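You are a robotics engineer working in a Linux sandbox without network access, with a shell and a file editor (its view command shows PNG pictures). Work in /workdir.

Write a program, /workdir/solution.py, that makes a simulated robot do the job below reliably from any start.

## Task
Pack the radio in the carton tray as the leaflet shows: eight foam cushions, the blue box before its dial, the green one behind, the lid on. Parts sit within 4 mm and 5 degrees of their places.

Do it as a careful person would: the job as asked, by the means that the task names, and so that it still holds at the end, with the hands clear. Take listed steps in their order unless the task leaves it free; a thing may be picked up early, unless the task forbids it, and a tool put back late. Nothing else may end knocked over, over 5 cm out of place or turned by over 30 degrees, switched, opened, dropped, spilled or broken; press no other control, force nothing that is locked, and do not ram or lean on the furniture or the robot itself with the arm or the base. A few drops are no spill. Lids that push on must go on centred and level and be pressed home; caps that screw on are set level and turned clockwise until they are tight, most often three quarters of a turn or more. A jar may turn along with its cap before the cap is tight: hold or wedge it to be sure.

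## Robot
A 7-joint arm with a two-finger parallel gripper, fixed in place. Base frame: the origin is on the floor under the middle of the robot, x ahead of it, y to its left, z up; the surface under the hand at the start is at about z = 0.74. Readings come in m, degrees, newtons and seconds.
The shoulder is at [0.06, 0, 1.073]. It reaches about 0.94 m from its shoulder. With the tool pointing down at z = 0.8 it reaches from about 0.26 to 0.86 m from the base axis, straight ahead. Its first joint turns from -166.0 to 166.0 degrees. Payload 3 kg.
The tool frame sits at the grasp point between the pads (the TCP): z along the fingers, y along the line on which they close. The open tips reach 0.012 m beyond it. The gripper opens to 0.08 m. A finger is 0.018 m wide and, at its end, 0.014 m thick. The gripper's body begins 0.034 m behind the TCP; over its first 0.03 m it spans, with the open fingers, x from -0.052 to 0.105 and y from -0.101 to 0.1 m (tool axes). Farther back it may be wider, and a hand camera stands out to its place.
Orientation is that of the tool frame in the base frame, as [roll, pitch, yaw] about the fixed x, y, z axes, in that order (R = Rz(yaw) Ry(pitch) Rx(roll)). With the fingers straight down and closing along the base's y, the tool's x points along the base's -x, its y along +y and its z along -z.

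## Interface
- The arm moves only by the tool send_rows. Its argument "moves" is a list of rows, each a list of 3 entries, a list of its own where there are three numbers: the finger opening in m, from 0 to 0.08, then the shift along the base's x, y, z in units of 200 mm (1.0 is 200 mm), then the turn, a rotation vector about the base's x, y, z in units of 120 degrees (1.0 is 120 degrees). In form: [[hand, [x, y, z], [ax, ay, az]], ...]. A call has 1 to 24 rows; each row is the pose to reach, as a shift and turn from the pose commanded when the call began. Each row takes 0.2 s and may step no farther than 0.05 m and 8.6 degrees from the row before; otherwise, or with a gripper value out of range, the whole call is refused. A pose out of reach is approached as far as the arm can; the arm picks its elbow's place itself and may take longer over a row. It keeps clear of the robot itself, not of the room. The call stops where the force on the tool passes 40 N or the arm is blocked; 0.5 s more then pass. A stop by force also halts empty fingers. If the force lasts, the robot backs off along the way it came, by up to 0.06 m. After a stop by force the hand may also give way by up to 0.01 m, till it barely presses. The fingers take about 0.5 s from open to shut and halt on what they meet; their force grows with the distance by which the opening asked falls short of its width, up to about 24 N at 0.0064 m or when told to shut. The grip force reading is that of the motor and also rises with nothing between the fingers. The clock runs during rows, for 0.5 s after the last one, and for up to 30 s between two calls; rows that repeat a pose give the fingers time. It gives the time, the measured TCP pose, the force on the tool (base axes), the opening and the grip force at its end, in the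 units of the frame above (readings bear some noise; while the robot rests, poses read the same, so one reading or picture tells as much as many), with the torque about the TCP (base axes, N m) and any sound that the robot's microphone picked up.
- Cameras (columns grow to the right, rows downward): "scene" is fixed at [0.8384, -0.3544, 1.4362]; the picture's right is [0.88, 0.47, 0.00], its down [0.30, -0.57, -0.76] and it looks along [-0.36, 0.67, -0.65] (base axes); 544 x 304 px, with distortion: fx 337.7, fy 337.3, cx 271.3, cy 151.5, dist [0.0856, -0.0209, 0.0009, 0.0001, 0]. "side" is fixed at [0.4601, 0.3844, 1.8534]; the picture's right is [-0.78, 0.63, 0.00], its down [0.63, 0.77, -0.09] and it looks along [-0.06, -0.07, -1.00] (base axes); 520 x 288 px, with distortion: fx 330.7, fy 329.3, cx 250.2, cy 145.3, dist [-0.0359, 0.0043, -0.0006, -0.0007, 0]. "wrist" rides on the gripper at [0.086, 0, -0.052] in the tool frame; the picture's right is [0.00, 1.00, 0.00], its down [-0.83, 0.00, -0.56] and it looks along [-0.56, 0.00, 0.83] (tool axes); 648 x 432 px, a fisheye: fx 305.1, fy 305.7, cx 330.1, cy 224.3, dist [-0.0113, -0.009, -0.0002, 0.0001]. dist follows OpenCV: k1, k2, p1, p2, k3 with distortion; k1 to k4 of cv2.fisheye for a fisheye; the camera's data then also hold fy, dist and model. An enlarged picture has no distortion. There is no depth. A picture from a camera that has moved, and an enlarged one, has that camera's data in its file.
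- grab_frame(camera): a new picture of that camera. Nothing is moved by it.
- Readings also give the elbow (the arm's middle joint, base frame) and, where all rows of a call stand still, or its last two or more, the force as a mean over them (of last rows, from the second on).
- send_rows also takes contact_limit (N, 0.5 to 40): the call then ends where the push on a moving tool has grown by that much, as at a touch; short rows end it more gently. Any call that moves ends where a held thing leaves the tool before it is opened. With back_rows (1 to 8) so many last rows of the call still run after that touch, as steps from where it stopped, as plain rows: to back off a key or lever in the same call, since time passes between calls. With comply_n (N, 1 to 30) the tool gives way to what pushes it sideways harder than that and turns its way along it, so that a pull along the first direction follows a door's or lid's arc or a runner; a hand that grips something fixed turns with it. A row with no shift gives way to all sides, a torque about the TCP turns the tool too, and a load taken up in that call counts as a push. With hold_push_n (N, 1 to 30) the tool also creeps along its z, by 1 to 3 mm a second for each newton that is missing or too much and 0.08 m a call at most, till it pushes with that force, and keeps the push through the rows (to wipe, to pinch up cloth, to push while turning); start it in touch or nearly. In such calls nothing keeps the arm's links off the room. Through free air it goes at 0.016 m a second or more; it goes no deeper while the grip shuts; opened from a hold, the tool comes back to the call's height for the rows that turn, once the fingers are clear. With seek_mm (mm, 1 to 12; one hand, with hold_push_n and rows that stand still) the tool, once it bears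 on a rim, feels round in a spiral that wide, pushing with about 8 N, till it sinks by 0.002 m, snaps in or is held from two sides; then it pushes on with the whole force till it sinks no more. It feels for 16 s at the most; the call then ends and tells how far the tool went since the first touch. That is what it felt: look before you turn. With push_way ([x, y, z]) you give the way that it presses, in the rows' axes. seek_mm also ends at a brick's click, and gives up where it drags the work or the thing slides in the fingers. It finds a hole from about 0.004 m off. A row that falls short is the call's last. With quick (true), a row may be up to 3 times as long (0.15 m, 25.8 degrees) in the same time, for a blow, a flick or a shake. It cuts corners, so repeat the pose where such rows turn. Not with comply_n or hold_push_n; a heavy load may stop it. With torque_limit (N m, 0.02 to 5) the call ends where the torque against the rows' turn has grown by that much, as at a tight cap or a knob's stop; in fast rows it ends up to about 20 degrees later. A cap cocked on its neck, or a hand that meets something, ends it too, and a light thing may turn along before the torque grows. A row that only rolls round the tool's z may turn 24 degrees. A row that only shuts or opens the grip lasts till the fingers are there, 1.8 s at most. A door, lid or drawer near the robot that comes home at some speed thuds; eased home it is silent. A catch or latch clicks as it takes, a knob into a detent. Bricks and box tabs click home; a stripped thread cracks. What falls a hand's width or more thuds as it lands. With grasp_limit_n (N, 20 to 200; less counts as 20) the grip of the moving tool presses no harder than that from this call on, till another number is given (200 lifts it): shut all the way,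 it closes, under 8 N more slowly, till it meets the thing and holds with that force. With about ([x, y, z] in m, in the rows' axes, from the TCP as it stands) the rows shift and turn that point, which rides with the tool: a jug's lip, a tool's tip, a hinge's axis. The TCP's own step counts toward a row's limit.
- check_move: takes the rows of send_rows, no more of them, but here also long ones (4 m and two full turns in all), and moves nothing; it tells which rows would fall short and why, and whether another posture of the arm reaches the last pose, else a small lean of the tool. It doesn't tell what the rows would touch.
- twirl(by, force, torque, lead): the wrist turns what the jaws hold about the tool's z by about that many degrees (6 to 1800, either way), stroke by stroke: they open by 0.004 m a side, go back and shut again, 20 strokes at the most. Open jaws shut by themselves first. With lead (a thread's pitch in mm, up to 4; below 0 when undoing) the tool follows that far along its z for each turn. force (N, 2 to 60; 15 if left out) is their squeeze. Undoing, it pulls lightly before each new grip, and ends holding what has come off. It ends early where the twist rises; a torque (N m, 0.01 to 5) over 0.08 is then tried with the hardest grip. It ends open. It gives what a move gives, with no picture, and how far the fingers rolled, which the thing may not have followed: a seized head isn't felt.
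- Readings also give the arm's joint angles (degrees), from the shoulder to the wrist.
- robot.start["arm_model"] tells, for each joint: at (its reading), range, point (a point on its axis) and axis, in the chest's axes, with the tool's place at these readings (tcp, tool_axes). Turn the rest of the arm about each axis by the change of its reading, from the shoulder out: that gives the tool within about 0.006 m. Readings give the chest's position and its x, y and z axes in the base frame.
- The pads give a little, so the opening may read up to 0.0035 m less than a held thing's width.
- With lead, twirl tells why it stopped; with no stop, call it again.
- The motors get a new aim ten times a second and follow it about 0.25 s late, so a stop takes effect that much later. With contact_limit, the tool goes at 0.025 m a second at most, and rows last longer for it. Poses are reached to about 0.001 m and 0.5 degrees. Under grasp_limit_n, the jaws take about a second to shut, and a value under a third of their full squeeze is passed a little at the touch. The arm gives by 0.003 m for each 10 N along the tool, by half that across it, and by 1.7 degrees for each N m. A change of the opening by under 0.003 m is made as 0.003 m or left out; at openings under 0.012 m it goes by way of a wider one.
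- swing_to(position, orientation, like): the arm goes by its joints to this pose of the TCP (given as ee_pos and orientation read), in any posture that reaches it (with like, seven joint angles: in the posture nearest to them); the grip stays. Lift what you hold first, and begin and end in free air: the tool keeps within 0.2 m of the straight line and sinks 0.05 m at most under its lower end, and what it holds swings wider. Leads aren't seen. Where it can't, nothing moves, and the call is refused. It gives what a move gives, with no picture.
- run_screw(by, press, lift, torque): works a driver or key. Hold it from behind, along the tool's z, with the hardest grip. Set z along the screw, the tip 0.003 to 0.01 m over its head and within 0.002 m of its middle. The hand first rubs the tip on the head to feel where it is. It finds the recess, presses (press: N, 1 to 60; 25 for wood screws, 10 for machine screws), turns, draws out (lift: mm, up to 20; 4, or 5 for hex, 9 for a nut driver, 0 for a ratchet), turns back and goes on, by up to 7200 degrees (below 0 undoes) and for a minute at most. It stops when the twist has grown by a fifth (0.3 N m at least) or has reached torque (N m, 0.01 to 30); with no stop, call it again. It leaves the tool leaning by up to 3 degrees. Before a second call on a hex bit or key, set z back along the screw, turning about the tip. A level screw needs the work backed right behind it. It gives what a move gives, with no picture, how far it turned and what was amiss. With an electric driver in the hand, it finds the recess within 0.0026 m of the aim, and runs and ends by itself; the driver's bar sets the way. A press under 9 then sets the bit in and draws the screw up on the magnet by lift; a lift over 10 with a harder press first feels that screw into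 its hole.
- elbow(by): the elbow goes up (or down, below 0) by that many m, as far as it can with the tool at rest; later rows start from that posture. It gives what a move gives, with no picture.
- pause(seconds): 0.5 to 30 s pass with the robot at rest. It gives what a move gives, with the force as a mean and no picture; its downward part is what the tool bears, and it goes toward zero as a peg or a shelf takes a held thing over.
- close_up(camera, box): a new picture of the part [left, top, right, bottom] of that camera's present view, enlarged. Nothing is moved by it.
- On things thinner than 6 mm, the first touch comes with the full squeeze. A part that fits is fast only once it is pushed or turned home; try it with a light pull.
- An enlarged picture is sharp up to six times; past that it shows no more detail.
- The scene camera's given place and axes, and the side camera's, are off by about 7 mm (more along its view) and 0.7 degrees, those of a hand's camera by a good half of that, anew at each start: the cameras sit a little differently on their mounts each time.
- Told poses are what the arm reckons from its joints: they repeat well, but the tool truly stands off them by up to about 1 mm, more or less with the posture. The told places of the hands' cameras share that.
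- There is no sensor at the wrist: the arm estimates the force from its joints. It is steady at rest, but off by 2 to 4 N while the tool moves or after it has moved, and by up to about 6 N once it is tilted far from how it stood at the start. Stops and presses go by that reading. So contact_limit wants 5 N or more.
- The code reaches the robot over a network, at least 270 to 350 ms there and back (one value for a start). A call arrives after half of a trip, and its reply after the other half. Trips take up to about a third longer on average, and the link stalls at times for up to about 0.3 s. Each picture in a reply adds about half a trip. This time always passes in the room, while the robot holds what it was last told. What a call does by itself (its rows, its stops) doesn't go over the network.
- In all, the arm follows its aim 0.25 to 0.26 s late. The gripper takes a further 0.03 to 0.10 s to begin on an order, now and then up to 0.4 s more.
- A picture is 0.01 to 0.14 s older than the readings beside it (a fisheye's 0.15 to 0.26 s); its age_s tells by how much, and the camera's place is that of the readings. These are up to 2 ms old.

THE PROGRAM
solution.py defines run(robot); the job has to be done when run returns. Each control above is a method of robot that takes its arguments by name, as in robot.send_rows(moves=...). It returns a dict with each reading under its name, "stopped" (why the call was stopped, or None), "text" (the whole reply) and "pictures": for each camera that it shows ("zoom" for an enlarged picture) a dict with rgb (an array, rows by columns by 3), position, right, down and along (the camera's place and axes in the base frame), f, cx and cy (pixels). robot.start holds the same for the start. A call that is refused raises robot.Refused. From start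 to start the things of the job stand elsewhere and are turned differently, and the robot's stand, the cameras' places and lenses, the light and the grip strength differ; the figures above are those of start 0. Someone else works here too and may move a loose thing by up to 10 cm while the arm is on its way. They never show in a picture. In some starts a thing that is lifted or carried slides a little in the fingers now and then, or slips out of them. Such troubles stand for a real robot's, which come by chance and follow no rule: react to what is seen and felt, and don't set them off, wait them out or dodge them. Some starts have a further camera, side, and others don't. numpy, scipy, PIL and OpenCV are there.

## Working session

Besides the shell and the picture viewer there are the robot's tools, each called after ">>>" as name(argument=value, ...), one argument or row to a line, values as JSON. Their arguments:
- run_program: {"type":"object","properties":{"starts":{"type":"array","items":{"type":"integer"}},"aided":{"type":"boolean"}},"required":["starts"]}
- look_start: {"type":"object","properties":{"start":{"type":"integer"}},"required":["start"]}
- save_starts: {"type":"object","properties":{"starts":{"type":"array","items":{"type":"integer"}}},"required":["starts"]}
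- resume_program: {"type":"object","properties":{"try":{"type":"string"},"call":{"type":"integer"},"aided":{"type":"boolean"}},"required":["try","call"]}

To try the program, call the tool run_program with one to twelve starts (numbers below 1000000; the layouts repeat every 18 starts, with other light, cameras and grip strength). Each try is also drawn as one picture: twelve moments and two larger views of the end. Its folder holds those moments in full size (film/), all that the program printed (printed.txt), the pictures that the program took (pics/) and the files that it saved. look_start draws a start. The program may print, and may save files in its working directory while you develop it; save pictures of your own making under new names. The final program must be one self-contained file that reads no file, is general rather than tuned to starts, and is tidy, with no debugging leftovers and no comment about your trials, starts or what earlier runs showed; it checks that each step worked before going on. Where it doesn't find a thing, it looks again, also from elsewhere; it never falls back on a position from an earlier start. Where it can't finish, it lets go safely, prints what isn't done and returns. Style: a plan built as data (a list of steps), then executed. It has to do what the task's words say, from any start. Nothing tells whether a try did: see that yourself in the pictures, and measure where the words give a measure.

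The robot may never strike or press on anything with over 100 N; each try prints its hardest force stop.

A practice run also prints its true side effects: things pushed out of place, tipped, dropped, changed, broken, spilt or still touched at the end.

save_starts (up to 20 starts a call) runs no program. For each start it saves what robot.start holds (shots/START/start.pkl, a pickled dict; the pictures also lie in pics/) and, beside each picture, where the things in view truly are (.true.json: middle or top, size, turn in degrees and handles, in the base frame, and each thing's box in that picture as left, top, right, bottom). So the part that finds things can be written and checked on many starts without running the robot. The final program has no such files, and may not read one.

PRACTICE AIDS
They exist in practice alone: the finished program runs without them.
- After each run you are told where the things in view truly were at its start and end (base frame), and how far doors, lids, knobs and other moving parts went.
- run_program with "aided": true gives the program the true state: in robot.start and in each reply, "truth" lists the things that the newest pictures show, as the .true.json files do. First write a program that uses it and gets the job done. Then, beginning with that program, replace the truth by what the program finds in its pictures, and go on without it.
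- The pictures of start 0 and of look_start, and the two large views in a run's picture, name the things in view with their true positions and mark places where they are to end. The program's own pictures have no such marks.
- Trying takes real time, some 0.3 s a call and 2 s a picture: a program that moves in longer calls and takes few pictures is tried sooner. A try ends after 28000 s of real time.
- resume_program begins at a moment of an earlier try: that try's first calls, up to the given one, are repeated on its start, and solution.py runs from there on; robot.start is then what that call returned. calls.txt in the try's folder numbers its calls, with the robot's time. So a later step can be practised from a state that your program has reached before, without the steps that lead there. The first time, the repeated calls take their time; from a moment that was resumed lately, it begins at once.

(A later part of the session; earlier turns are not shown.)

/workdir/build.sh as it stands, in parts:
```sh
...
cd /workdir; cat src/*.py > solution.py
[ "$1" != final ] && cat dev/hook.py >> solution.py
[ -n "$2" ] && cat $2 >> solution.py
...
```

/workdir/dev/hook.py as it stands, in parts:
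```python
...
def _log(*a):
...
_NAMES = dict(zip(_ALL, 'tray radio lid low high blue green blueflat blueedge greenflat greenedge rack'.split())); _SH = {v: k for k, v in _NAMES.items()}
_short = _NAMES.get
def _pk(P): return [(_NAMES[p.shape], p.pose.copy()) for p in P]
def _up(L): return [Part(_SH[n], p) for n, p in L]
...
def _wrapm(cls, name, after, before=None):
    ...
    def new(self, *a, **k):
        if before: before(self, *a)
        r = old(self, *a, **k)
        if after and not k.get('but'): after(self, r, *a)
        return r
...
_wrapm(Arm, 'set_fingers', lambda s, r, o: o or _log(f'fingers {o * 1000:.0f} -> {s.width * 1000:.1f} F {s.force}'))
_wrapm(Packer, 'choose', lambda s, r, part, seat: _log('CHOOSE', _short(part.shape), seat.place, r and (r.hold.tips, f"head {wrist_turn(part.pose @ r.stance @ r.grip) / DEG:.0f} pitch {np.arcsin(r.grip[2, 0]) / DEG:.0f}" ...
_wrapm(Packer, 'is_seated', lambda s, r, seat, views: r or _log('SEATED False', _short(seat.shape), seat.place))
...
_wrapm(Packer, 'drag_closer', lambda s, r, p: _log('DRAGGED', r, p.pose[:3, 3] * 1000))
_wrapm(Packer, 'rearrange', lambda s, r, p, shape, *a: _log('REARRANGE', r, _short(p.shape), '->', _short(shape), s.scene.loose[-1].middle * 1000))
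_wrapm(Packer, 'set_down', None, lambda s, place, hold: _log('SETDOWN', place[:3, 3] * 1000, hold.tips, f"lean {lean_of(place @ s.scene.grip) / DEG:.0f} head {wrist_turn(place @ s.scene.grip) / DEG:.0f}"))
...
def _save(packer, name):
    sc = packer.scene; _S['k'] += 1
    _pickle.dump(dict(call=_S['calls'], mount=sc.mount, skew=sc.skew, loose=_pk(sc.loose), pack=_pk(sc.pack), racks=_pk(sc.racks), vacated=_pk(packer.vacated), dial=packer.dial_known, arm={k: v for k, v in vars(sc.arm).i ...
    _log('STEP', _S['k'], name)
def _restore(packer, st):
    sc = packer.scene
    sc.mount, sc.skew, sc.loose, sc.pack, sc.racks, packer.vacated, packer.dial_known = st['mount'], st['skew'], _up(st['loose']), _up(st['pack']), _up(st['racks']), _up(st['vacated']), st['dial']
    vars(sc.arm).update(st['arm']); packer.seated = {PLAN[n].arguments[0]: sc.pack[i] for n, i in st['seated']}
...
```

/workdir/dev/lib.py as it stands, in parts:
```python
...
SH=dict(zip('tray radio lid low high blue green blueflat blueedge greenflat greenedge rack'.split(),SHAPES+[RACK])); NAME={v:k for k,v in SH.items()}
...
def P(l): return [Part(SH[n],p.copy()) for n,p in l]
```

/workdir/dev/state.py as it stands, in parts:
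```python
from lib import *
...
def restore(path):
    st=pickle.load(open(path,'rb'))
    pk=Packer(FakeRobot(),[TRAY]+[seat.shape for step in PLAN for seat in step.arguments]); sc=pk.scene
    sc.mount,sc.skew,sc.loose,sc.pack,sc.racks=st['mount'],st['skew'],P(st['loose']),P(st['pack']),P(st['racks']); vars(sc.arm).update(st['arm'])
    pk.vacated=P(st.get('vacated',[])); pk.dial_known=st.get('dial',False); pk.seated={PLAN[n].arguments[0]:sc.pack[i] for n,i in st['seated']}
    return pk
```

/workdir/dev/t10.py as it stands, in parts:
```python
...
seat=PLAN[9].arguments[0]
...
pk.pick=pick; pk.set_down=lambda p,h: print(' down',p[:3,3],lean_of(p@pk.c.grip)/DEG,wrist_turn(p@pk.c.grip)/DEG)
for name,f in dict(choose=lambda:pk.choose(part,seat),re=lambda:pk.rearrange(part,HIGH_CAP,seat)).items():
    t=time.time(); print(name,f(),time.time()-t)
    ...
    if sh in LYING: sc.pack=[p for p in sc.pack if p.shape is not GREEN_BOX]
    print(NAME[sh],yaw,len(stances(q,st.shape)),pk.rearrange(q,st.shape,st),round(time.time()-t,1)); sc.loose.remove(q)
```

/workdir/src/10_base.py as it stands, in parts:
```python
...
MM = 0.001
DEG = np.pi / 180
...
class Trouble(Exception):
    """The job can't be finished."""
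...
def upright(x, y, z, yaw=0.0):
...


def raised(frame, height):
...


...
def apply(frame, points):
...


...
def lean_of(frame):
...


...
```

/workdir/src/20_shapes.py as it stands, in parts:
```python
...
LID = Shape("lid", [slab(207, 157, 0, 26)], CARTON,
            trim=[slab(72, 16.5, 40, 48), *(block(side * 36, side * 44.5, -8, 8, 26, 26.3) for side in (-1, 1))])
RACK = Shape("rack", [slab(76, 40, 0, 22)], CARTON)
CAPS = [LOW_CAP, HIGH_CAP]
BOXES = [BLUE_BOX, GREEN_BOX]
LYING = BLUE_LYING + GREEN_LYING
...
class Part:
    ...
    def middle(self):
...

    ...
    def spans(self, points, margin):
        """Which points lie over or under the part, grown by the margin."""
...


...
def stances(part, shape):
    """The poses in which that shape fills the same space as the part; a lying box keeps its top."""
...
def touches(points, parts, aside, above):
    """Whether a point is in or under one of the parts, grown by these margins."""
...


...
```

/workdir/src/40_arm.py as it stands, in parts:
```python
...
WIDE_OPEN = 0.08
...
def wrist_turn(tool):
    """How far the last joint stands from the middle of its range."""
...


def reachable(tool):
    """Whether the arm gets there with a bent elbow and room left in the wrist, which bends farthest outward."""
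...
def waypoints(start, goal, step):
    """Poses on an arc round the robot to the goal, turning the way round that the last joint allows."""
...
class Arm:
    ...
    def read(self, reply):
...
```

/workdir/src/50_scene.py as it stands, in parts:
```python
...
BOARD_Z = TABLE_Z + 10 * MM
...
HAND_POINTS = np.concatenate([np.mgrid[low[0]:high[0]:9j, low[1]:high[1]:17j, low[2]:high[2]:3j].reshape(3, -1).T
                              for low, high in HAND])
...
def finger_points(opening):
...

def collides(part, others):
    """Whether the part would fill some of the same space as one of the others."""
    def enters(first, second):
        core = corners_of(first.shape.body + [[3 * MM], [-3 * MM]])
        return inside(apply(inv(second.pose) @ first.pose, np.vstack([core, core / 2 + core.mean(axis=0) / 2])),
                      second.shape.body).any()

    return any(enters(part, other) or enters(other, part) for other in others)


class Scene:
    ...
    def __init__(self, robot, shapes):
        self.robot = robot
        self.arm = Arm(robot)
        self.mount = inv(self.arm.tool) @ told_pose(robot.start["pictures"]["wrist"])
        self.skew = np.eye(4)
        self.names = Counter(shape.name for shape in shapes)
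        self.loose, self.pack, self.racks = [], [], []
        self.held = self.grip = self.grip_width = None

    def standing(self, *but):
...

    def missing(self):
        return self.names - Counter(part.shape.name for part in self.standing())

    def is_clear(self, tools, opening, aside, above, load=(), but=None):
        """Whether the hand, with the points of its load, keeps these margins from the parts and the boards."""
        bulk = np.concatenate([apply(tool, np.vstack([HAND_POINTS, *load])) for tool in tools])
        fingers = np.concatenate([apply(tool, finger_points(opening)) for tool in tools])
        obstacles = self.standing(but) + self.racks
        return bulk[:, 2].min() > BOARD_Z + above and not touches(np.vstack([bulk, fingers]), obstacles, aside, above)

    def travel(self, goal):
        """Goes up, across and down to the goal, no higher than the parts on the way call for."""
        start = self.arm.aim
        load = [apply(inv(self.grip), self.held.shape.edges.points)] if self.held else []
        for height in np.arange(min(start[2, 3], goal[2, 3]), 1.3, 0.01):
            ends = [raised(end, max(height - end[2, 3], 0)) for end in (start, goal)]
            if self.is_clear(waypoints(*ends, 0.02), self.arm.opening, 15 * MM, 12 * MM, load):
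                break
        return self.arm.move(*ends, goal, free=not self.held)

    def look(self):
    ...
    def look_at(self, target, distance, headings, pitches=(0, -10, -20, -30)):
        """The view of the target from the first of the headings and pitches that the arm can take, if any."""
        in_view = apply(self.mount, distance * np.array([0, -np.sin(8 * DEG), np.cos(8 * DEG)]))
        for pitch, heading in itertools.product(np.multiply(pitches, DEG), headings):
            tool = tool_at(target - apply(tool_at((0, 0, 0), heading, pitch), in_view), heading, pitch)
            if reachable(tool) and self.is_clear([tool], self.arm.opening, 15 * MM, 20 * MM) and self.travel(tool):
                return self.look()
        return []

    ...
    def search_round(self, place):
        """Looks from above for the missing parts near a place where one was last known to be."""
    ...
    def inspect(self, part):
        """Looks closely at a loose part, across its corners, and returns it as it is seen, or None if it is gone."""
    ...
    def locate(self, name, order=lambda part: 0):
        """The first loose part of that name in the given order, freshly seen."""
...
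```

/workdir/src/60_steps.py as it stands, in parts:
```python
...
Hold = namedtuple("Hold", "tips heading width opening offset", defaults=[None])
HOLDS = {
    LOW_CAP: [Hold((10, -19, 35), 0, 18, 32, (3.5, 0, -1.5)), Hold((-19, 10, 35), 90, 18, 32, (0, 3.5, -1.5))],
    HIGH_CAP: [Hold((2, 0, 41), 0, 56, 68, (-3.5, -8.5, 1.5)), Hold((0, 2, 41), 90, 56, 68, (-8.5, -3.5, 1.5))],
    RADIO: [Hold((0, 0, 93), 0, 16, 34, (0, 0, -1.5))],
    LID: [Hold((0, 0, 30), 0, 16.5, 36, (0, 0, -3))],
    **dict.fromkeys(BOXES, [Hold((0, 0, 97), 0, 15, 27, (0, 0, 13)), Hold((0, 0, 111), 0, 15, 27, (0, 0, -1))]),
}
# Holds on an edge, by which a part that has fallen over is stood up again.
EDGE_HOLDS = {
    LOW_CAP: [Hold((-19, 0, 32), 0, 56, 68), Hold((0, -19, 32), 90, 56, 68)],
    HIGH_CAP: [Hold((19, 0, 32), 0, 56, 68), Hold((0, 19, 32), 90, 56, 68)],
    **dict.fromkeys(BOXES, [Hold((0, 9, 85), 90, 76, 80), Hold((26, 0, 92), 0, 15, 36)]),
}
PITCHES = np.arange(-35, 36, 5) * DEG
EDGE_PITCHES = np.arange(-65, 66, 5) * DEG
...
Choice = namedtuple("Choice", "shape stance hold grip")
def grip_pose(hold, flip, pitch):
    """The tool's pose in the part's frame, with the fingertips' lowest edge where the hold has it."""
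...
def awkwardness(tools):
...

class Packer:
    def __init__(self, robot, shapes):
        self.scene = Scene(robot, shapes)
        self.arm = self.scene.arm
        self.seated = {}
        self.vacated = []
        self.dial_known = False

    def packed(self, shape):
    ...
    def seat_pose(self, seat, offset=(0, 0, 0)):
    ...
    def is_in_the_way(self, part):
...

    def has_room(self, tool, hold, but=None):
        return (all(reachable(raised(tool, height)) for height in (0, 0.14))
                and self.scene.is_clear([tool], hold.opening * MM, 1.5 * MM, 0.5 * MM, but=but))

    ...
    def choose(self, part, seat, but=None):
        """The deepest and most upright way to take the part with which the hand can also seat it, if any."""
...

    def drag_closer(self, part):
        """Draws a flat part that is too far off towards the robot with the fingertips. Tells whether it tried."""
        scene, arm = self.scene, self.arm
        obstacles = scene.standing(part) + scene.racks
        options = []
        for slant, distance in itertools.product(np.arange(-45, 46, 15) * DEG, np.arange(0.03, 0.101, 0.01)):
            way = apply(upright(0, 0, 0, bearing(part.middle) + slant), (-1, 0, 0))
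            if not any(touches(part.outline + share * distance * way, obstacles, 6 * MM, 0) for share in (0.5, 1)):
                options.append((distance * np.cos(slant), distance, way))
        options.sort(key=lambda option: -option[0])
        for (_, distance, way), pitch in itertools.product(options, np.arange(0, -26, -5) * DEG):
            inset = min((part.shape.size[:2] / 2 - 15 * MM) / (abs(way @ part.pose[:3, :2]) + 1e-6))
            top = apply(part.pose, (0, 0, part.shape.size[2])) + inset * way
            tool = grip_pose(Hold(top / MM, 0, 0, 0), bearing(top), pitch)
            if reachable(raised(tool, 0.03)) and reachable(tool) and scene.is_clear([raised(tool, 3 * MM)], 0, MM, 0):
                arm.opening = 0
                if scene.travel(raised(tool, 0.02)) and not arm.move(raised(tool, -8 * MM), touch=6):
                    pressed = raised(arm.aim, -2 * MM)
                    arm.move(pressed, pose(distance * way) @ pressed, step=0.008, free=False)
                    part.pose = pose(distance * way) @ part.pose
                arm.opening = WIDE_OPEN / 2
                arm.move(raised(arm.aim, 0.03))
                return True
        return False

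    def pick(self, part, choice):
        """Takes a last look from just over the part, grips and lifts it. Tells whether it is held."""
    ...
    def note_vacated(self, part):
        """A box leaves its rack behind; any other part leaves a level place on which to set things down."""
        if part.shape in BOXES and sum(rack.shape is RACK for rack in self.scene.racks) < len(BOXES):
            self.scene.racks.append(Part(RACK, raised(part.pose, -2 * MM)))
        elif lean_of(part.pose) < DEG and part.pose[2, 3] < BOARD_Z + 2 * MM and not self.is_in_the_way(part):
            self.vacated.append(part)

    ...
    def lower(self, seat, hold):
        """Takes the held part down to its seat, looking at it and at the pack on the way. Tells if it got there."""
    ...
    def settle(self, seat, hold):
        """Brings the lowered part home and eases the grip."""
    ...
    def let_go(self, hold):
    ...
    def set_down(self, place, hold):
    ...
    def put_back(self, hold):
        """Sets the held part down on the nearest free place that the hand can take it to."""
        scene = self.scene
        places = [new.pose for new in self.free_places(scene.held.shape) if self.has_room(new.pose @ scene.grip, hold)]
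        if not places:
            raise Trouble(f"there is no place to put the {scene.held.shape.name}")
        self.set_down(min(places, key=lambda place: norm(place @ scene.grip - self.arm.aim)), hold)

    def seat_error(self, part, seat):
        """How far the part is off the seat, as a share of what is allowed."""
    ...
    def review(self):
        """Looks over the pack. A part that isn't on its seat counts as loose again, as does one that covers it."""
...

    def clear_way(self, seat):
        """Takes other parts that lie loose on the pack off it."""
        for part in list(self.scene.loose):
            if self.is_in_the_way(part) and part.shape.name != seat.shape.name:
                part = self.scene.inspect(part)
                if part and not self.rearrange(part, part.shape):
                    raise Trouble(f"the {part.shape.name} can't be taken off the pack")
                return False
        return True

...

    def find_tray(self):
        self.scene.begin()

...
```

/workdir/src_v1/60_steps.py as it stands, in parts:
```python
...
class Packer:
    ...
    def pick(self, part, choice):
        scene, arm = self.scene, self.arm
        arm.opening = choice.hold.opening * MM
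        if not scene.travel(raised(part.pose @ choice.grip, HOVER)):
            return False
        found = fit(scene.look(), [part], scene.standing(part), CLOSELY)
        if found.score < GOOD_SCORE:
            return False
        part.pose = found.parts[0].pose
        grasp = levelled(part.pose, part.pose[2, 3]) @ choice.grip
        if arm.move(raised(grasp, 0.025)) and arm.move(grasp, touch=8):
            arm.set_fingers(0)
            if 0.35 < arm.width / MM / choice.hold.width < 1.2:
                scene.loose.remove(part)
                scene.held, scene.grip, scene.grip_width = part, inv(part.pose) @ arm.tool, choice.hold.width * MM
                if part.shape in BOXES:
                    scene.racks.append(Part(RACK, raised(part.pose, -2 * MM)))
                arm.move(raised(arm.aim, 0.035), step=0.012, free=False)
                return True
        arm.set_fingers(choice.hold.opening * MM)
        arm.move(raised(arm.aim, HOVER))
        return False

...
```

```bash
cd /workdir && python3 - <<'E'
p='src/50_scene.py'; s=open(p).read()
a=s.index('    def is_clear('); b=s.index('    def travel(')
s=s[:a]+s[b:]
s=s.replace('''def collides(part''','''def is_clear(tools, opening, obstacles, aside, above, load=()):
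    """Whether the hand, with the points of its load, keeps these margins from the obstacles and the boards."""
    bulk = np.concatenate([apply(tool, np.vstack([HAND_POINTS, *load])) for tool in tools])
    fingers = np.concatenate([apply(tool, finger_points(opening)) for tool in tools])
    return bulk[:, 2].min() > BOARD_Z + above and not touches(np.vstack([bulk, fingers]), obstacles, aside, above)


def collides(part''')
s=s.replace("self.loose, self.pack, self.racks = [], [], []","self.loose, self.pack, self.racks = [], [], {}")
s=s.replace('''    def missing(self):''','''    def obstacles(self, *but):
        return self.standing(*but) + list(self.racks.values())

    def missing(self):''')
s=s.replace("if self.is_clear(waypoints(*ends, 0.02), self.arm.opening, 15 * MM, 12 * MM, load):","if is_clear(waypoints(*ends, 0.02), self.arm.opening, self.obstacles(), 15 * MM, 12 * MM, load):")
s=s.replace('''            if reachable(tool) and self.is_clear([tool], self.arm.opening, 15 * MM, 20 * MM) and self.travel(tool):
                return self.look()''','''            if reachable(tool) and is_clear([tool], self.arm.opening, self.obstacles(), 15 * MM, 20 * MM):
                return self.look() if self.travel(tool) else []''')
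open(p,'w').write(s)

p='src/60_steps.py'; s=open(p).read()
s=s.replace('''Hold((0, 0, 111), 0, 15, 27, (0, 0, -1))]),
''','''Hold((0, 0, 111), 0, 15, 27, (0, 0, -1))]),
    **dict.fromkeys(LYING[::2], [Hold((0, 0, 1.5), 90, 76, 80)]),
    **dict.fromkeys(LYING[1::2], [Hold((0, 0, 52), 90, 15, 36)]),
''')
s=s.replace('''class Packer:''','''def has_room(tool, hold, obstacles):
    return (all(reachable(raised(tool, height)) for height in (0, 0.14))
            and is_clear([tool], hold.opening * MM, obstacles, 1.5 * MM, 0.5 * MM))


def ways_to_take(part, shape, others, holds=HOLDS, pitches=PITCHES):
    """The ways in which the hand can take the part where it is, counting it as that shape."""
    options = itertools.product(stances(part, shape), holds.get(shape, []), (0, np.pi), pitches)
    for stance, hold, flip, pitch in options:
        grip = grip_pose(hold, flip, pitch)
        if has_room(stance @ grip, hold, [part, *others]):
            yield Choice(shape, inv(part.pose) @ stance, hold, grip)


class Packer:''')
a=s.index('    def has_room(self'); b=s.index('    def drag_closer(')
s=s[:a]+'''    def choose(self, part, seat, others):
        """The deepest and most upright way to take the part with which the hand can also seat it, if any."""
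        def ends(choice):
            return part.pose @ choice.stance @ choice.grip, self.seat_pose(seat, choice.hold.offset) @ choice.grip

        choices = sorted(ways_to_take(part, seat.shape, others),
                         key=lambda choice: (choice.hold.tips[2], awkwardness(ends(choice))))
        return next((choice for choice in choices if has_room(ends(choice)[1], choice.hold, others)), None)

    def free_places(self, shape, others):
        """Parts of that shape as they could stand where others have stood, the roomiest places first."""
        for old in sorted(self.vacated, key=lambda old: -min(norm(old.middle - part.middle) for part in others)):
            for turn in np.arange(0, 360, 15) * DEG:
                new = Part(shape, old.pose @ upright(0, 0, 0, turn))
                if old.spans(new.outline, 12 * MM).all() and not touches(new.outline, others, 10 * MM, 0):
                    yield new

    def transfers(self, part, shape, others):
        """The ways to take the part and the free places to set it down as that shape, the least awkward first."""
        choices = (list(ways_to_take(part, shape, others))
                   or list(ways_to_take(part, shape, others, EDGE_HOLDS, EDGE_PITCHES)))
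        options = [(awkwardness([part.pose @ choice.stance @ choice.grip, new.pose @ choice.grip]) + rank / 8, choice, new)
                   for rank, new in enumerate(self.free_places(shape, others)) for choice in choices]
        for _, choice, new in sorted(options, key=lambda option: option[0]):
            if has_room(new.pose @ choice.grip, choice.hold, others):
                yield choice, new

    def detour(self, part, seat, others, count):
        """The first of so many transfers after which the part can go on to the seat, if there are such."""
        @functools.cache
        def leads_on(new):
            return self.choose(new, seat, others) if count == 1 else self.detour(new, seat, others, count - 1)

        transfers = self.transfers(part, seat.shape if count == 1 else part.shape, others)
        return next(((choice, new) for choice, new in transfers if leads_on(new)), None)

    def transfer(self, part, choice, new):
        if self.pick(part, choice):
            self.set_down(new.pose, choice.hold)

    def rearrange(self, part, seat):
        """Gets a part that can't go to the seat from where it is, or as it lies, into a better place."""
        others = self.scene.obstacles(part)
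        transfer = self.detour(part, seat, others, 1) or self.detour(part, seat, others, 2)
        if transfer:
            self.transfer(part, *transfer)
        elif part.shape.size[2] > 0.03 or not self.drag_closer(part):
            raise Trouble(f"the {part.shape.name} can't be gripped where it is")

'''+s[b:]
s=s.replace("obstacles = scene.standing(part) + scene.racks","obstacles = scene.obstacles(part)")
s=s.replace("if reachable(raised(tool, 0.03)) and reachable(tool) and scene.is_clear([raised(tool, 3 * MM)], 0, MM, 0):","if reachable(raised(tool, 0.03)) and reachable(tool) and is_clear([tool], 0, obstacles, MM, 0):")
s=s.replace('''        if part.shape in BOXES and sum(rack.shape is RACK for rack in self.scene.racks) < len(BOXES):
            self.scene.racks.append(Part(RACK, raised(part.pose, -2 * MM)))''','''        if part.shape in BOXES:
            self.scene.racks.setdefault(part.shape, Part(RACK, raised(part.pose, -2 * MM)))''')
s=s.replace('''        scene = self.scene
        places = [new.pose for new in self.free_places(scene.held.shape) if self.has_room(new.pose @ scene.grip, hold)]''','''        scene, others = self.scene, self.scene.obstacles()
        places = [new.pose for new in self.free_places(scene.held.shape, others)
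                  if has_room(new.pose @ scene.grip, hold, others)]''')
a=s.index('    def clear_way('); b=s.index('    def find_tray(')
s=s[:a]+'''    def take_off(self, part):
        """Takes a loose part that lies on the pack away to a free place."""
        part = self.scene.inspect(part)
        if part:
            transfer = next(self.transfers(part, part.shape, self.scene.obstacles(part)), None)
            if not transfer:
                raise Trouble(f"the {part.shape.name} can't be taken off the pack")
            self.transfer(part, *transfer)

    def next_part(self, seat):
        """The part for the seat: one that lies on the pack, else the nearest that is the right way up and free."""
        def order(part):
            free = any(ways_to_take(part, part.shape, self.scene.obstacles(part)))
            distance = norm(part.middle - self.seat_pose(seat)[:3, 3])
            return not self.is_in_the_way(part), part.shape is not seat.shape, not free, distance

        return self.scene.locate(seat.shape.name, order)

    def note_seated(self, seat):
        self.seated[seat] = Part(seat.shape, self.seat_pose(seat))
        self.scene.pack.append(self.seated[seat])

    def fill(self, seat):
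        part = self.next_part(seat)
        if seat.shape not in CAPS and self.seat_error(part, seat) < 1:
            self.scene.loose.remove(part)
            self.note_seated(seat)
        elif not (choice := self.choose(part, seat, self.scene.obstacles(part))):
            self.rearrange(part, seat)
        elif self.pick(part, choice):
            if any(self.lower(seat, choice.hold) for _ in range(1 if seat.shape is LID else 2)):
                self.settle(seat, choice.hold)
                self.let_go(choice.hold)
                self.note_seated(seat)
            else:
                self.put_back(choice.hold)

    def pack(self, seat):
        """One try at filling the seat, or at clearing the way to it, and a look at what came of it."""
        scene = self.scene
        strays = [part for part in scene.loose if self.is_in_the_way(part) and part.shape.name != seat.shape.name]
        try:
            if strays:
                self.take_off(max(strays, key=lambda part: part.middle[2]))
            else:
                self.fill(seat)
        except Dropped:
            scene.held = None
            self.arm.opening = WIDE_OPEN / 2
            scene.search_round(self.arm.tool[:3, 3])
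        self.review()

'''+s[b:]
open(p,'w').write(s)

p='dev/hook.py'; s=open(p).read()
s=s.replace("lambda s, r, part, seat: _log('CHOOSE'","lambda s, r, part, seat, o: part in s.scene.loose and _log('CHOOSE'")
s=s.replace("""_wrapm(Packer, 'rearrange', lambda s, r, p, shape, *a: _log('REARRANGE', r, _short(p.shape), '->', _short(shape), s.scene.loose[-1].middle * 1000))""","""_wrapm(Packer, 'transfer', None, lambda s, p, c, new: _log('TRANSFER', _short(p.shape), (p.middle * 1000).round(), '->', _short(new.shape), f"lean {lean_of(p.pose @ c.stance @ c.grip) / DEG:.0f} head {wrist_turn(p.pose @ c.stance @ c.grip) / DEG:.0f}"))""")
s=s.replace("racks=_pk(sc.racks)","racks={_NAMES[k]: v.pose for k, v in sc.racks.items()}").replace("_up(st['racks'])","{_SH[k]: Part(RACK, v) for k, v in st['racks'].items()}").replace(" and not k.get('but')","")
open(p,'w').write(s)
p='dev/state.py'; s=open(p).read()
s=s.replace("P(st['racks'])","{SH[k]:Part(RACK,v) for k,v in st['racks'].items()} if isinstance(st['racks'],dict) else dict(enumerate(P(st['racks'])))")
open(p,'w').write(s)
E
sed -i 's/choose=lambda:pk.choose(part,seat),re=lambda:pk.rearrange(part,HIGH_CAP,seat)/re=lambda:pk.rearrange(part,seat)/; s/pk.rearrange(q,st.shape,st)/pk.rearrange(q,st)/; s/print(. pick.,c.hold,/print(" pick",c.hold.tips,/' dev/t10.py; ./build.sh && python dev/t10.py | paste - - - | cut -c1-200 | sed -E 's/([0-9]\.[0-9]{2})[0-9]+/\1/g'
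cat > dev/odd.sh <<'E'
#!/bin/bash
# odd.sh RUN width nlines : unusual events
for d in runs/$1*; do echo "== $d $(grep -c STEP $d/log.txt) steps $(tail -1 $d/log.txt | cut -c1-60)"; grep -E "left the tool|JOINTS|NEAR|SEATED.*False|lower False|SHORT|Traceback|Error|DRAGGED|CHOOSE.*None|thud|TRANSFER|SETDOWN|FINDPACK|PRINT|STOP.*(force|blocked)|MEDDLE" $d/log.txt | cut -c1-${2:-200} | head -${3:-14}; done
E
```

```text
1377 solution.py
 pick (0, 2, 41) 14.86 37.00	 down [0.7  0.13 0.75] 15.00 5.50	re None 0.35
 pick (19, 0, 32) 25.00 -82.75	 down [0.7  0.13 0.75] 65.0 94.29	low 0 3 None 0.3
 pick (19, 0, 32) 25.00 20.80	 down [0.7  0.13 0.75] 65.0 94.29	low 100 3 None 0.3
 pick (19, 0, 32) 24.99 119.30	 down [0.7  0.13 0.75] 65.0 94.29	low 200 3 None 0.3
 pick (0, 19, 32) 25.00 -62.01	 down [0.7  0.13 0.75] 65.0 94.29	low 290 3 None 0.3
 pick (0, 9, 85) 34.99 4.61	 down [0.7  0.13 0.75] 55.00 -24.35	greenflat 0 2 None 0.5
 pick (0, 0, 1.5) 0.0 -71.32	 down [0.7  0.13 0.75] 0.0 5.37	greenflat 100 2 None 0.5
 pick (0, 0, 1.5) 0.0 28.67	 down [0.7  0.13 0.75] 0.0 5.37	greenflat 200 2 None 0.5
 pick (0, 9, 85) 34.99 -59.95	 down [0.7  0.13 0.75] 55.00 -24.35	greenflat 290 2 None 0.5
 pick (26, 0, 92) 34.99 3.93	 down [0.7  0.13 0.75] 55.00 -23.80	greenedge 0 2 None 0.3
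 pick (0, 0, 52) 0.0 -71.32	 down [0.7  0.13 0.75] 0.0 5.37	greenedge 100 2 None 0.9
 pick (26, 0, 92) 24.99 34.72	 down [0.7  0.13 0.75] 65.0 93.88	greenedge 200 2 None 0.5
 pick (26, 0, 92) 34.99 -59.72	 down [0.7  0.13 0.75] 55.00 -23.80	greenedge 290 2 None 0.3
```

>>> run_program(
  starts=[9,13,16,7,12,0],
  aided=true,
)

```text
start 9: the program ran to its end; ended at 846 s after 356 calls; force stops 0; side effects: none; picture: runs/024_start9/film.png
truly, at the start (base frame, m): shallow carton tray middle [0.617, 0.341, 0.757], turned 50.0 degrees; foam cushion cap middle [0.291, 0.523, 0.777], turned -38.0 degrees; foam cushion cap middle [0.363, 0.466, 0.777], turned 52.0 degrees; foam cushion cap middle [0.436, 0.409, 0.777], turned 142.0 degrees; foam cushion cap middle [0.497, 0.488, 0.777], turned -128.0 degrees; foam cushion cap middle [0.425, 0.544, 0.777], turned -176.0 degrees; foam cushion cap middle [0.353, 0.601, 0.777], turned -82.0 degrees; foam cushion cap middle [0.487, 0.623, 0.777], turned 10.0 degrees; foam cushion cap middle [0.559, 0.566, 0.777], turned 96.0 degrees; red table radio middle [0.745, 0.13, 0.802], turned 107.0 degrees; blue lead box middle [0.832, 0.012, 0.811], turned 38.0 degrees; green aerial box middle [0.86, -0.022, 0.811], turned 38.0 degrees; carton lid with a handle middle [0.924, 0.187, 0.773], turned -52.0 degrees
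truly, at the end (base frame, m): shallow carton tray middle [0.616, 0.34, 0.757], turned 52.0 degrees; foam cushion cap middle [0.536, 0.313, 0.772], turned -38.0 degrees; foam cushion cap middle [0.625, 0.424, 0.772], turned -128.0 degrees; foam cushion cap middle [0.608, 0.256, 0.772], turned 52.0 degrees; foam cushion cap middle [0.696, 0.367, 0.772], turned 142.0 degrees; foam cushion cap middle [0.696, 0.368, 0.842], turned -165.0 degrees; foam cushion cap middle [0.538, 0.314, 0.842], turned -1.0 degrees; foam cushion cap middle [0.625, 0.424, 0.842], turned -81.0 degrees; foam cushion cap middle [0.608, 0.258, 0.842], turned 94.0 degrees; red table radio middle [0.617, 0.341, 0.815], turned 52.0 degrees; blue lead box middle [0.666, 0.3, 0.804], turned 52.0 degrees; green aerial box middle [0.565, 0.381, 0.804], turned 52.0 degrees; carton lid with a handle middle [0.616, 0.342, 0.872], turned 52.0 degrees; board for the radio middle [0.871, 0.132, 0.755], turned -52.0 degrees; leaflet for the packed radio middle [0.871, 0.563, 0.873], turned -44.0 degrees; board for foam cushions middle [0.437, 0.56, 0.744], turned -38.0 degrees

start 13: the program ran to its end; ended at 1260 s after 541 calls; force stops 0; side effects: none; picture: runs/024_start13/film.png
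truly, at the start (base frame, m): shallow carton tray middle [0.537, 0.369, 0.757], turned 61.0 degrees; foam cushion cap middle [0.102, 0.6, 0.777], turned -43.0 degrees; foam cushion cap middle [0.17, 0.538, 0.777], turned 47.0 degrees; foam cushion cap middle [0.237, 0.475, 0.777], turned 137.0 degrees; foam cushion cap middle [0.305, 0.548, 0.777], turned -133.0 degrees; foam cushion cap middle [0.238, 0.611, 0.777], turned 179.0 degrees; foam cushion cap middle [0.17, 0.674, 0.777], turned -87.0 degrees; foam cushion cap middle [0.306, 0.684, 0.777], turned 5.0 degrees; foam cushion cap middle [0.373, 0.622, 0.777], turned 91.0 degrees; red table radio middle [0.593, 0.109, 0.802], turned 125.0 degrees; blue lead box middle [0.695, 0.009, 0.811], turned 44.0 degrees; green aerial box middle [0.725, -0.023, 0.811], turned 44.0 degrees; carton lid with a handle middle [0.769, 0.191, 0.773], turned -46.0 degrees; board for foam cushions middle [0.251, 0.626, 0.744], turned -43.0 degrees
truly, at the end (base frame, m): shallow carton tray middle [0.552, 0.365, 0.757], turned 57.0 degrees; foam cushion cap middle [0.476, 0.33, 0.772], turned 57.0 degrees; foam cushion cap middle [0.553, 0.449, 0.772], turned -123.0 degrees; foam cushion cap middle [0.629, 0.4, 0.772], turned 147.0 degrees; foam cushion cap middle [0.553, 0.281, 0.772], turned 57.0 degrees; foam cushion cap middle [0.476, 0.33, 0.842], turned 11.0 degrees; foam cushion cap middle [0.628, 0.399, 0.842], turned -169.0 degrees; foam cushion cap middle [0.552, 0.281, 0.842], turned 96.0 degrees; foam cushion cap middle [0.552, 0.449, 0.842], turned -74.0 degrees; red table radio middle [0.552, 0.364, 0.815], turned -123.0 degrees; blue lead box middle [0.498, 0.4, 0.804], turned 57.0 degrees; green aerial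 box middle [0.606, 0.331, 0.804], turned 57.0 degrees; carton lid with a handle middle [0.552, 0.364, 0.872], turned 57.0 degrees; board for the radio middle [0.722, 0.132, 0.755], turned -46.0 degrees
Stopped because the lid can't be taken off the pack. Not done: high cushion 3, lid

start 16: the program ran to its end; ended at 929 s after 395 calls; force stops 0; side effects: none; picture: runs/024_start16/film.png
truly, at the start (base frame, m): shallow carton tray middle [0.633, 0.4, 0.757], turned -44.0 degrees; foam cushion cap middle [0.286, 0.572, 0.777], turned -51.0 degrees; foam cushion cap middle [0.344, 0.5, 0.777], turned 39.0 degrees; foam cushion cap middle [0.402, 0.429, 0.777], turned 129.0 degrees; foam cushion cap middle [0.479, 0.492, 0.777], turned -141.0 degrees; foam cushion cap middle [0.421, 0.564, 0.777], turned 171.0 degrees; foam cushion cap middle [0.363, 0.635, 0.777], turned -95.0 degrees; foam cushion cap middle [0.499, 0.627, 0.777], turned -3.0 degrees; foam cushion cap middle [0.557, 0.555, 0.777], turned 83.0 degrees; red table radio middle [0.706, 0.138, 0.802], turned -27.0 degrees; blue lead box middle [0.827, 0.042, 0.811], turned 45.0 degrees; green aerial box middle [0.858, 0.011, 0.811], turned 45.0 degrees; carton lid with a handle middle [0.898, 0.226, 0.773], turned -45.0 degrees
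truly, at the end (base frame, m): shallow carton tray middle [0.633, 0.399, 0.757], turned -43.0 degrees; foam cushion cap middle [0.653, 0.317, 0.772], turned 47.0 degrees; foam cushion cap middle [0.55, 0.414, 0.772], turned -43.0 degrees; foam cushion cap middle [0.613, 0.481, 0.772], turned -133.0 degrees; foam cushion cap middle [0.716, 0.384, 0.772], turned 137.0 degrees; foam cushion cap middle [0.551, 0.415, 0.842], turned -7.0 degrees; foam cushion cap middle [0.654, 0.318, 0.842], turned 102.0 degrees; foam cushion cap middle [0.614, 0.48, 0.842], turned -95.0 degrees; foam cushion cap middle [0.717, 0.383, 0.842], turned -172.0 degrees; red table radio middle [0.634, 0.399, 0.815], turned 137.0 degrees; blue lead box middle [0.677, 0.446, 0.804], turned 136.0 degrees; green aerial box middle [0.588, 0.353, 0.804], turned 136.0 degrees; carton lid with a handle middle [0.633, 0.4, 0.872], turned 137.0 degrees; board for foam cushions middle [0.437, 0.576, 0.744], turned -51.0 degrees; leaflet for the packed radio middle [0.845, 0.607, 0.873], turned -44.0 degrees; board for the radio middle [0.852, 0.166, 0.755], turned -45.0 degrees

start 7: the program ran to its end; ended at 902 s after 383 calls; force stops 0; side effects: none; picture: runs/024_start7/film.png
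truly, at the start (base frame, m): shallow carton tray middle [0.612, 0.395, 0.757], turned 29.0 degrees; foam cushion cap middle [0.258, 0.552, 0.777], turned -37.0 degrees; foam cushion cap middle [0.332, 0.496, 0.777], turned 53.0 degrees; foam cushion cap middle [0.405, 0.441, 0.777], turned 143.0 degrees; foam cushion cap middle [0.465, 0.52, 0.777], turned -127.0 degrees; foam cushion cap middle [0.392, 0.576, 0.777], turned -175.0 degrees; foam cushion cap middle [0.319, 0.631, 0.777], turned -81.0 degrees; foam cushion cap middle [0.452, 0.655, 0.777], turned 11.0 degrees; foam cushion cap middle [0.526, 0.6, 0.777], turned 97.0 degrees; red table radio middle [0.766, 0.1, 0.802], turned -50.0 degrees; blue lead box middle [0.842, 0.01, 0.811], turned 40.0 degrees; green aerial box middle [0.87, -0.024, 0.811], turned 40.0 degrees; carton lid with a handle middle [0.927, 0.187, 0.773], turned -50.0 degrees
truly, at the end (base frame, m): shallow carton tray middle [0.611, 0.395, 0.757], turned 30.0 degrees; foam cushion cap middle [0.526, 0.4, 0.772], turned -60.0 degrees; foam cushion cap middle [0.65, 0.47, 0.772], turned -150.0 degrees; foam cushion cap middle [0.572, 0.32, 0.772], turned 30.0 degrees; foam cushion cap middle [0.695, 0.39, 0.772], turned 120.0 degrees; foam cushion cap middle [0.694, 0.39, 0.842], turned 162.0 degrees; foam cushion cap middle [0.528, 0.399, 0.842], turned -9.0 degrees; foam cushion cap middle [0.65, 0.469, 0.842], turned -110.0 degrees; foam cushion cap middle [0.572, 0.32, 0.842], turned 76.0 degrees; red table radio middle [0.611, 0.395, 0.815], turned 30.0 degrees; blue lead box middle [0.643, 0.34, 0.804], turned 30.0 degrees; green aerial box middle [0.579, 0.451, 0.804], turned 30.0 degrees; carton lid with a handle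 middle [0.611, 0.394, 0.872], turned 29.0 degrees; board for foam cushions middle [0.404, 0.592, 0.744], turned -37.0 degrees; leaflet for the packed radio middle [0.858, 0.57, 0.873], turned -45.0 degrees

start 12: the program ran to its end; ended at 851 s after 355 calls; force stops 0; side effects: none; picture: runs/024_start12/film.png
truly, at the start (base frame, m): shallow carton tray middle [0.493, 0.34, 0.757], turned -48.0 degrees; foam cushion cap middle [0.128, 0.546, 0.777], turned -59.0 degrees; foam cushion cap middle [0.176, 0.468, 0.777], turned 31.0 degrees; foam cushion cap middle [0.224, 0.389, 0.777], turned 121.0 degrees; foam cushion cap middle [0.31, 0.441, 0.777], turned -149.0 degrees; foam cushion cap middle [0.262, 0.52, 0.777], turned 163.0 degrees; foam cushion cap middle [0.214, 0.598, 0.777], turned -103.0 degrees; foam cushion cap middle [0.347, 0.572, 0.777], turned -11.0 degrees; foam cushion cap middle [0.395, 0.493, 0.777], turned 76.0 degrees; red table radio middle [0.601, 0.068, 0.802], turned -55.0 degrees; blue lead box middle [0.668, -0.029, 0.811], turned 35.0 degrees; green aerial box middle [0.693, -0.066, 0.811], turned 35.0 degrees; carton lid with a handle middle [0.771, 0.139, 0.773], turned -55.0 degrees; board for foam cushions middle [0.279, 0.53, 0.744], turned -59.0 degrees
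truly, at the end (base frame, m): shallow carton tray middle [0.505, 0.334, 0.757], turned -48.0 degrees; foam cushion cap middle [0.519, 0.25, 0.772], turned 42.0 degrees; foam cushion cap middle [0.423, 0.355, 0.772], turned -48.0 degrees; foam cushion cap middle [0.491, 0.417, 0.772], turned -138.0 degrees; foam cushion cap middle [0.587, 0.312, 0.772], turned 132.0 degrees; foam cushion cap middle [0.425, 0.356, 0.842], turned -9.0 degrees; foam cushion cap middle [0.519, 0.252, 0.842], turned 92.0 degrees; foam cushion cap middle [0.491, 0.417, 0.842], turned -96.0 degrees; foam cushion cap middle [0.586, 0.312, 0.842], turned -179.0 degrees; red table radio middle [0.505, 0.334, 0.815], turned 132.0 degrees; blue lead box middle [0.553, 0.378, 0.804], turned 132.0 degrees; green aerial box middle [0.456, 0.292, 0.804], turned 132.0 degrees; carton lid with a handle middle [0.506, 0.334, 0.872], turned 132.0 degrees; leaflet for the packed radio middle [0.703, 0.534, 0.873], turned -45.0 degrees; board for foam cushions middle [0.279, 0.53, 0.744], turned -59.0 degrees; board for the radio middle [0.715, 0.088, 0.755], turned -55.0 degrees

start 0: the program ran to its end; ended at 1016 s after 377 calls; force stops 0; side effects: none; picture: runs/024_start0/film.png
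truly, at the start (base frame, m): shallow carton tray middle [0.51, 0.381, 0.757], turned 83.0 degrees; foam cushion cap middle [0.125, 0.545, 0.777], turned -43.0 degrees; foam cushion cap middle [0.192, 0.483, 0.777], turned 47.0 degrees; foam cushion cap middle [0.26, 0.421, 0.777], turned 137.0 degrees; foam cushion cap middle [0.328, 0.494, 0.777], turned -133.0 degrees; foam cushion cap middle [0.26, 0.556, 0.777], turned 179.0 degrees; foam cushion cap middle [0.193, 0.619, 0.777], turned -87.0 degrees; foam cushion cap middle [0.328, 0.63, 0.777], turned 5.0 degrees; foam cushion cap middle [0.396, 0.567, 0.777], turned 91.0 degrees; red table radio middle [0.565, 0.143, 0.802], turned 37.0 degrees; blue lead box middle [0.682, 0.042, 0.811], turned 44.0 degrees; green aerial box middle [0.712, 0.01, 0.811], turned 44.0 degrees; carton lid with a handle middle [0.757, 0.224, 0.773], turned -46.0 degrees; board for foam cushions middle [0.274, 0.571, 0.744], turned -43.0 degrees; leaflet for the packed radio middle [0.694, 0.586, 0.873], turned -46.0 degrees
truly, at the end (base frame, m): shallow carton tray middle [0.498, 0.382, 0.757], turned 79.0 degrees; foam cushion cap middle [0.44, 0.321, 0.772], turned -11.0 degrees; foam cushion cap middle [0.467, 0.459, 0.772], turned -101.0 degrees; foam cushion cap middle [0.556, 0.442, 0.772], turned 169.0 degrees; foam cushion cap middle [0.529, 0.304, 0.772], turned 79.0 degrees; foam cushion cap middle [0.26, 0.556, 0.777], turned 171.0 degrees; foam cushion cap middle [0.193, 0.619, 0.777], turned -166.0 degrees; foam cushion cap middle [0.328, 0.63, 0.777], turned 148.0 degrees; foam cushion cap middle [0.691, 0.377, 0.765], turned 70.0 degrees; red table radio middle [0.498, 0.382, 0.815], turned 79.0 degrees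; blue lead box middle [0.56, 0.369, 0.804], turned 79.0 degrees; green aerial box middle [0.436, 0.393, 0.804], turned 79.0 degrees; carton lid with a handle middle [0.757, 0.224, 0.773], turned -46.0 degrees
Stopped because no cushion is to be seen. Not done: high cushion 1, high cushion 2, high cushion 3, high cushion 4, lid
```

```bash
cd /workdir && dev/odd.sh 024 210 22
```

```text
== runs/024_start0 12 steps [377 1016s] END real 1231 cpu 315
[135 327s] STOP row 4: the held thing left the tool [565.5 142.6 889.6] F [1.6, 0.6, 1.0] w 0.0
[138 334s] NEAR [507. 378. 913.] [('shallo', [506, 379, 757], 0), ('foam c', [452, 315, 772], 0), ('foam c', [470, 455, 772], 0), ('foam c', [560, 443, 772], 0), ('foam c', [541, 303, 772], 0)]
[242 575s] SEATED False high (-70.1, -45.1, 52, 0)
[246 586s] SEATED False high (-70.1, -45.1, 52, 0)
[256 618s] NEAR [530. 304. 842.] [('shallo', [498, 382, 757], 0), ('foam c', [440, 321, 772], 0), ('foam c', [529, 304, 772], 0), ('red ta', [498, 382, 815], 0), ('blue l', [560, 369, 804], 0), ('green ', [436,
[291 739s] elbow JOINTS [21.4, -55.8, 10.0, 167.9, 9.3, 67.6, -46.4] [-0.146, -0.0652, 1.3179]
[293 740s] NEAR [308. 207. 774.] []
[298 755s] NEAR [245. 103. 767.] []
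[334 872s] NEAR [309. 206. 776.] []
[339 890s] elbow JOINTS [-3.8, -39.5, -13.8, 163.8, 6.4, 68.8, -135.7] [-0.0802, -0.0101, 1.3682]
[340 890s] NEAR [245. 103. 767.] []
[376 1010s] NEAR [310. 207. 775.] []
[376 1010s] PRINT Stopped because no cushion is to be seen. Not done: high cushion 1, high cushion 2, high cushion 3, high cushion 4, lid
== runs/024_start12 15 steps [355 851s] END real 998 cpu 134
[42 121s] elbow JOINTS [45.8, 18.0, 12.1, 133.5, -7.6, 29.2, -56.8] [0.169, 0.137, 1.349]
[80 202s] SEATED False low (-71, -46, 3.7, 0)
[84 212s] SEATED False low (-71, -46, 3.7, 0)
[275 658s] elbow JOINTS [20.0, 20.4, 44.8, 123.1, -6.3, 44.8, -100.1] [0.1951, 0.1112, 1.3488]
[301 724s] elbow JOINTS [48.8, 24.3, 23.6, 111.5, 0.4, 47.2, -97.5] [0.166, 0.1711, 1.3299]
[346 828s] SEATED False green (0, 64.5, -18, 180)
[350 838s] SEATED False high (70.1, 45.1, 52, 180)
== runs/024_start13 24 steps [541 1260s] END real 1473 cpu 199
[79 196s] SEATED False low (71, -46, 3.7, 90)
[83 206s] SEATED False low (71, -46, 3.7, 90)
[139 326s] STOP row 7: the held thing left the tool [257.6 559.2 867.6] F [-0.5, 0.0, 0.6] w 0.0
[141 330s] NEAR [258. 559. 868.] [('foam c', [155, 538, 777], 90), ('foam c', [240, 612, 777], 90)]
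[167 391s] SEATED False low (71, -46, 3.7, 90)
[171 401s] SEATED False low (71, -46, 3.7, 90)
[171 401s] SEATED False low (-71, 46, 3.7, 270)
[175 412s] SEATED False low (-71, 46, 3.7, 270)
[217 494s] SEATED False low (-71, -46, 3.7, 0)
[221 504s] SEATED False low (-71, -46, 3.7, 0)
[246 558s] send_rows JOINTS [72.4, -11.6, -72.5, 129.4, -1.7, 52.3, -79.3] [0.1231, -0.0609, 1.388]
[249 565s] elbow JOINTS [57.1, 18.1, -46.3, 128.1, 20.9, 40.7, 44.5] [0.193, 0.0951, 1.356]
[278 625s] STOP row 4: the held thing left the tool [695.7   8.8 909.2] F [0.4, -0.5, -0.1] w 0.0002
[286 647s] NEAR [499. 401. 983.] [('shallo', [552, 367, 757], 0), ('foam c', [476, 332, 772], 90), ('foam c', [553, 451, 772], 0), ('foam c', [629, 402, 772], 0), ('foam c', [553, 283, 772], 0), ('red ta', [552
[314 718s] STOP row 3: the held thing left the tool [693.8   8.3 986.8] F [0.6, 0.0, 0.9] w 0.0
[316 721s] NEAR [694.   8. 987.] [('blue l', [694, 9, 811], 0), ('green ', [725, -23, 811], 0)]
[355 810s] STOP row 3: the held thing left the tool [725.7 -22.8 965.2] F [0.6, 1.0, 1.2] w 0.0009
[357 813s] NEAR [726. -23. 965.] [('green ', [727, -23, 811], 0)]
[497 1158s] send_rows JOINTS [110.7, 5.8, -70.5, 131.4, 1.2, 37.7, 27.5] [0.112, 0.0831, 1.385]
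[501 1171s] send_rows JOINTS [87.7, 26.0, -74.2, 115.3, 28.6, 50.5, 1.4] [0.1461, 0.1551, 1.3469]
[506 1181s] NEAR [770. 191. 761.] [('carton', [730, 151, 773], 0)]
[507 1185s] send_rows JOINTS [103.7, 19.1, -90.1, 126.1, 23.0, 46.1, 1.7] [0.1158, 0.1199, 1.3721]
== runs/024_start16 17 steps [395 929s] END real 1108 cpu 154
[179 413s] NEAR [839. -22. 785.] [('green ', [858, 11, 811], 0)]
[190 436s] STOP row 4: the held thing left the tool [858.1  11.2 974.6] F [1.5, -1.2, 0.0] w 0.0
[192 439s] NEAR [858.  11. 975.] [('green ', [859, 11, 811], 0)]
[226 517s] CHOOSE high (-70.1, -45.1, 52, 0) None
[226 517s] TRANSFER high [557. 555. 776.] -> high lean 15 head 36
[233 532s] SETDOWN [706.5 137.1 749.2] (0, 2, 41) lean 15 head 5
[238 541s] STOP row 1: the held thing left the tool [707.1 136.9 829.9] F [-0.4, -0.7, -0.1] w 0.0097
[250 570s] NEAR [707. 137. 802.] [('foam c', [696, 106, 777], 90)]
[359 840s] CHOOSE lid (0, 0, 85.5, 0) None
[363 854s] DRAGGED True [801.6 199.2 748.2]
[390 917s] SEATED False high (70.1, 45.1, 52, 180)
== runs/024_start7 17 steps [383 902s] END real 1049 cpu 147
[138 322s] STOP row 4: the held thing left the tool [764.8  99.7 889.5] F [-0.5, 0.8, -1.4] w 0.0
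[141 329s] NEAR [609. 395. 913.] [('shallo', [610, 395, 757], 0), ('foam c', [526, 400, 772], 0), ('foam c', [649, 470, 772], 0), ('foam c', [572, 320, 772], 0), ('foam c', [694, 389, 772], 0)]
[181 420s] STOP row 9: the held thing left the tool [777.4 164.2 975.2] F [0.6, -0.9, -1.0] w 0.0 heard: thud
[183 423s] NEAR [777. 164. 975.] [('blue l', [803, 123, 809], 0)]
[272 633s] elbow JOINTS [44.3, 37.6, 17.6, 100.0, -15.3, 44.4, -163.5] [0.2251, 0.1959, 1.2752]
[353 829s] CHOOSE lid (0, 0, 85.5, 0) None
[357 843s] DRAGGED True [826.7 192.2 747.6]
== runs/024_start9 16 steps [356 846s] END real 1022 cpu 141
[253 595s] CHOOSE high (70.1, 45.1, 52, 180) None
[253 595s] TRANSFER high [485. 623. 777.] -> high lean 0 head -48
[259 608s] SETDOWN [557.5 566.6 748.8] (0, 2, 41) lean 0 head -26
[299 707s] elbow JOINTS [74.6, 28.0, -6.8, 106.3, -8.4, 41.5, 67.6] [0.1281, 0.2098, 1.314]
[326 772s] CHOOSE lid (0, 0, 85.5, 0) None
[330 784s] DRAGGED True [822.5 192.3 748.9]
```

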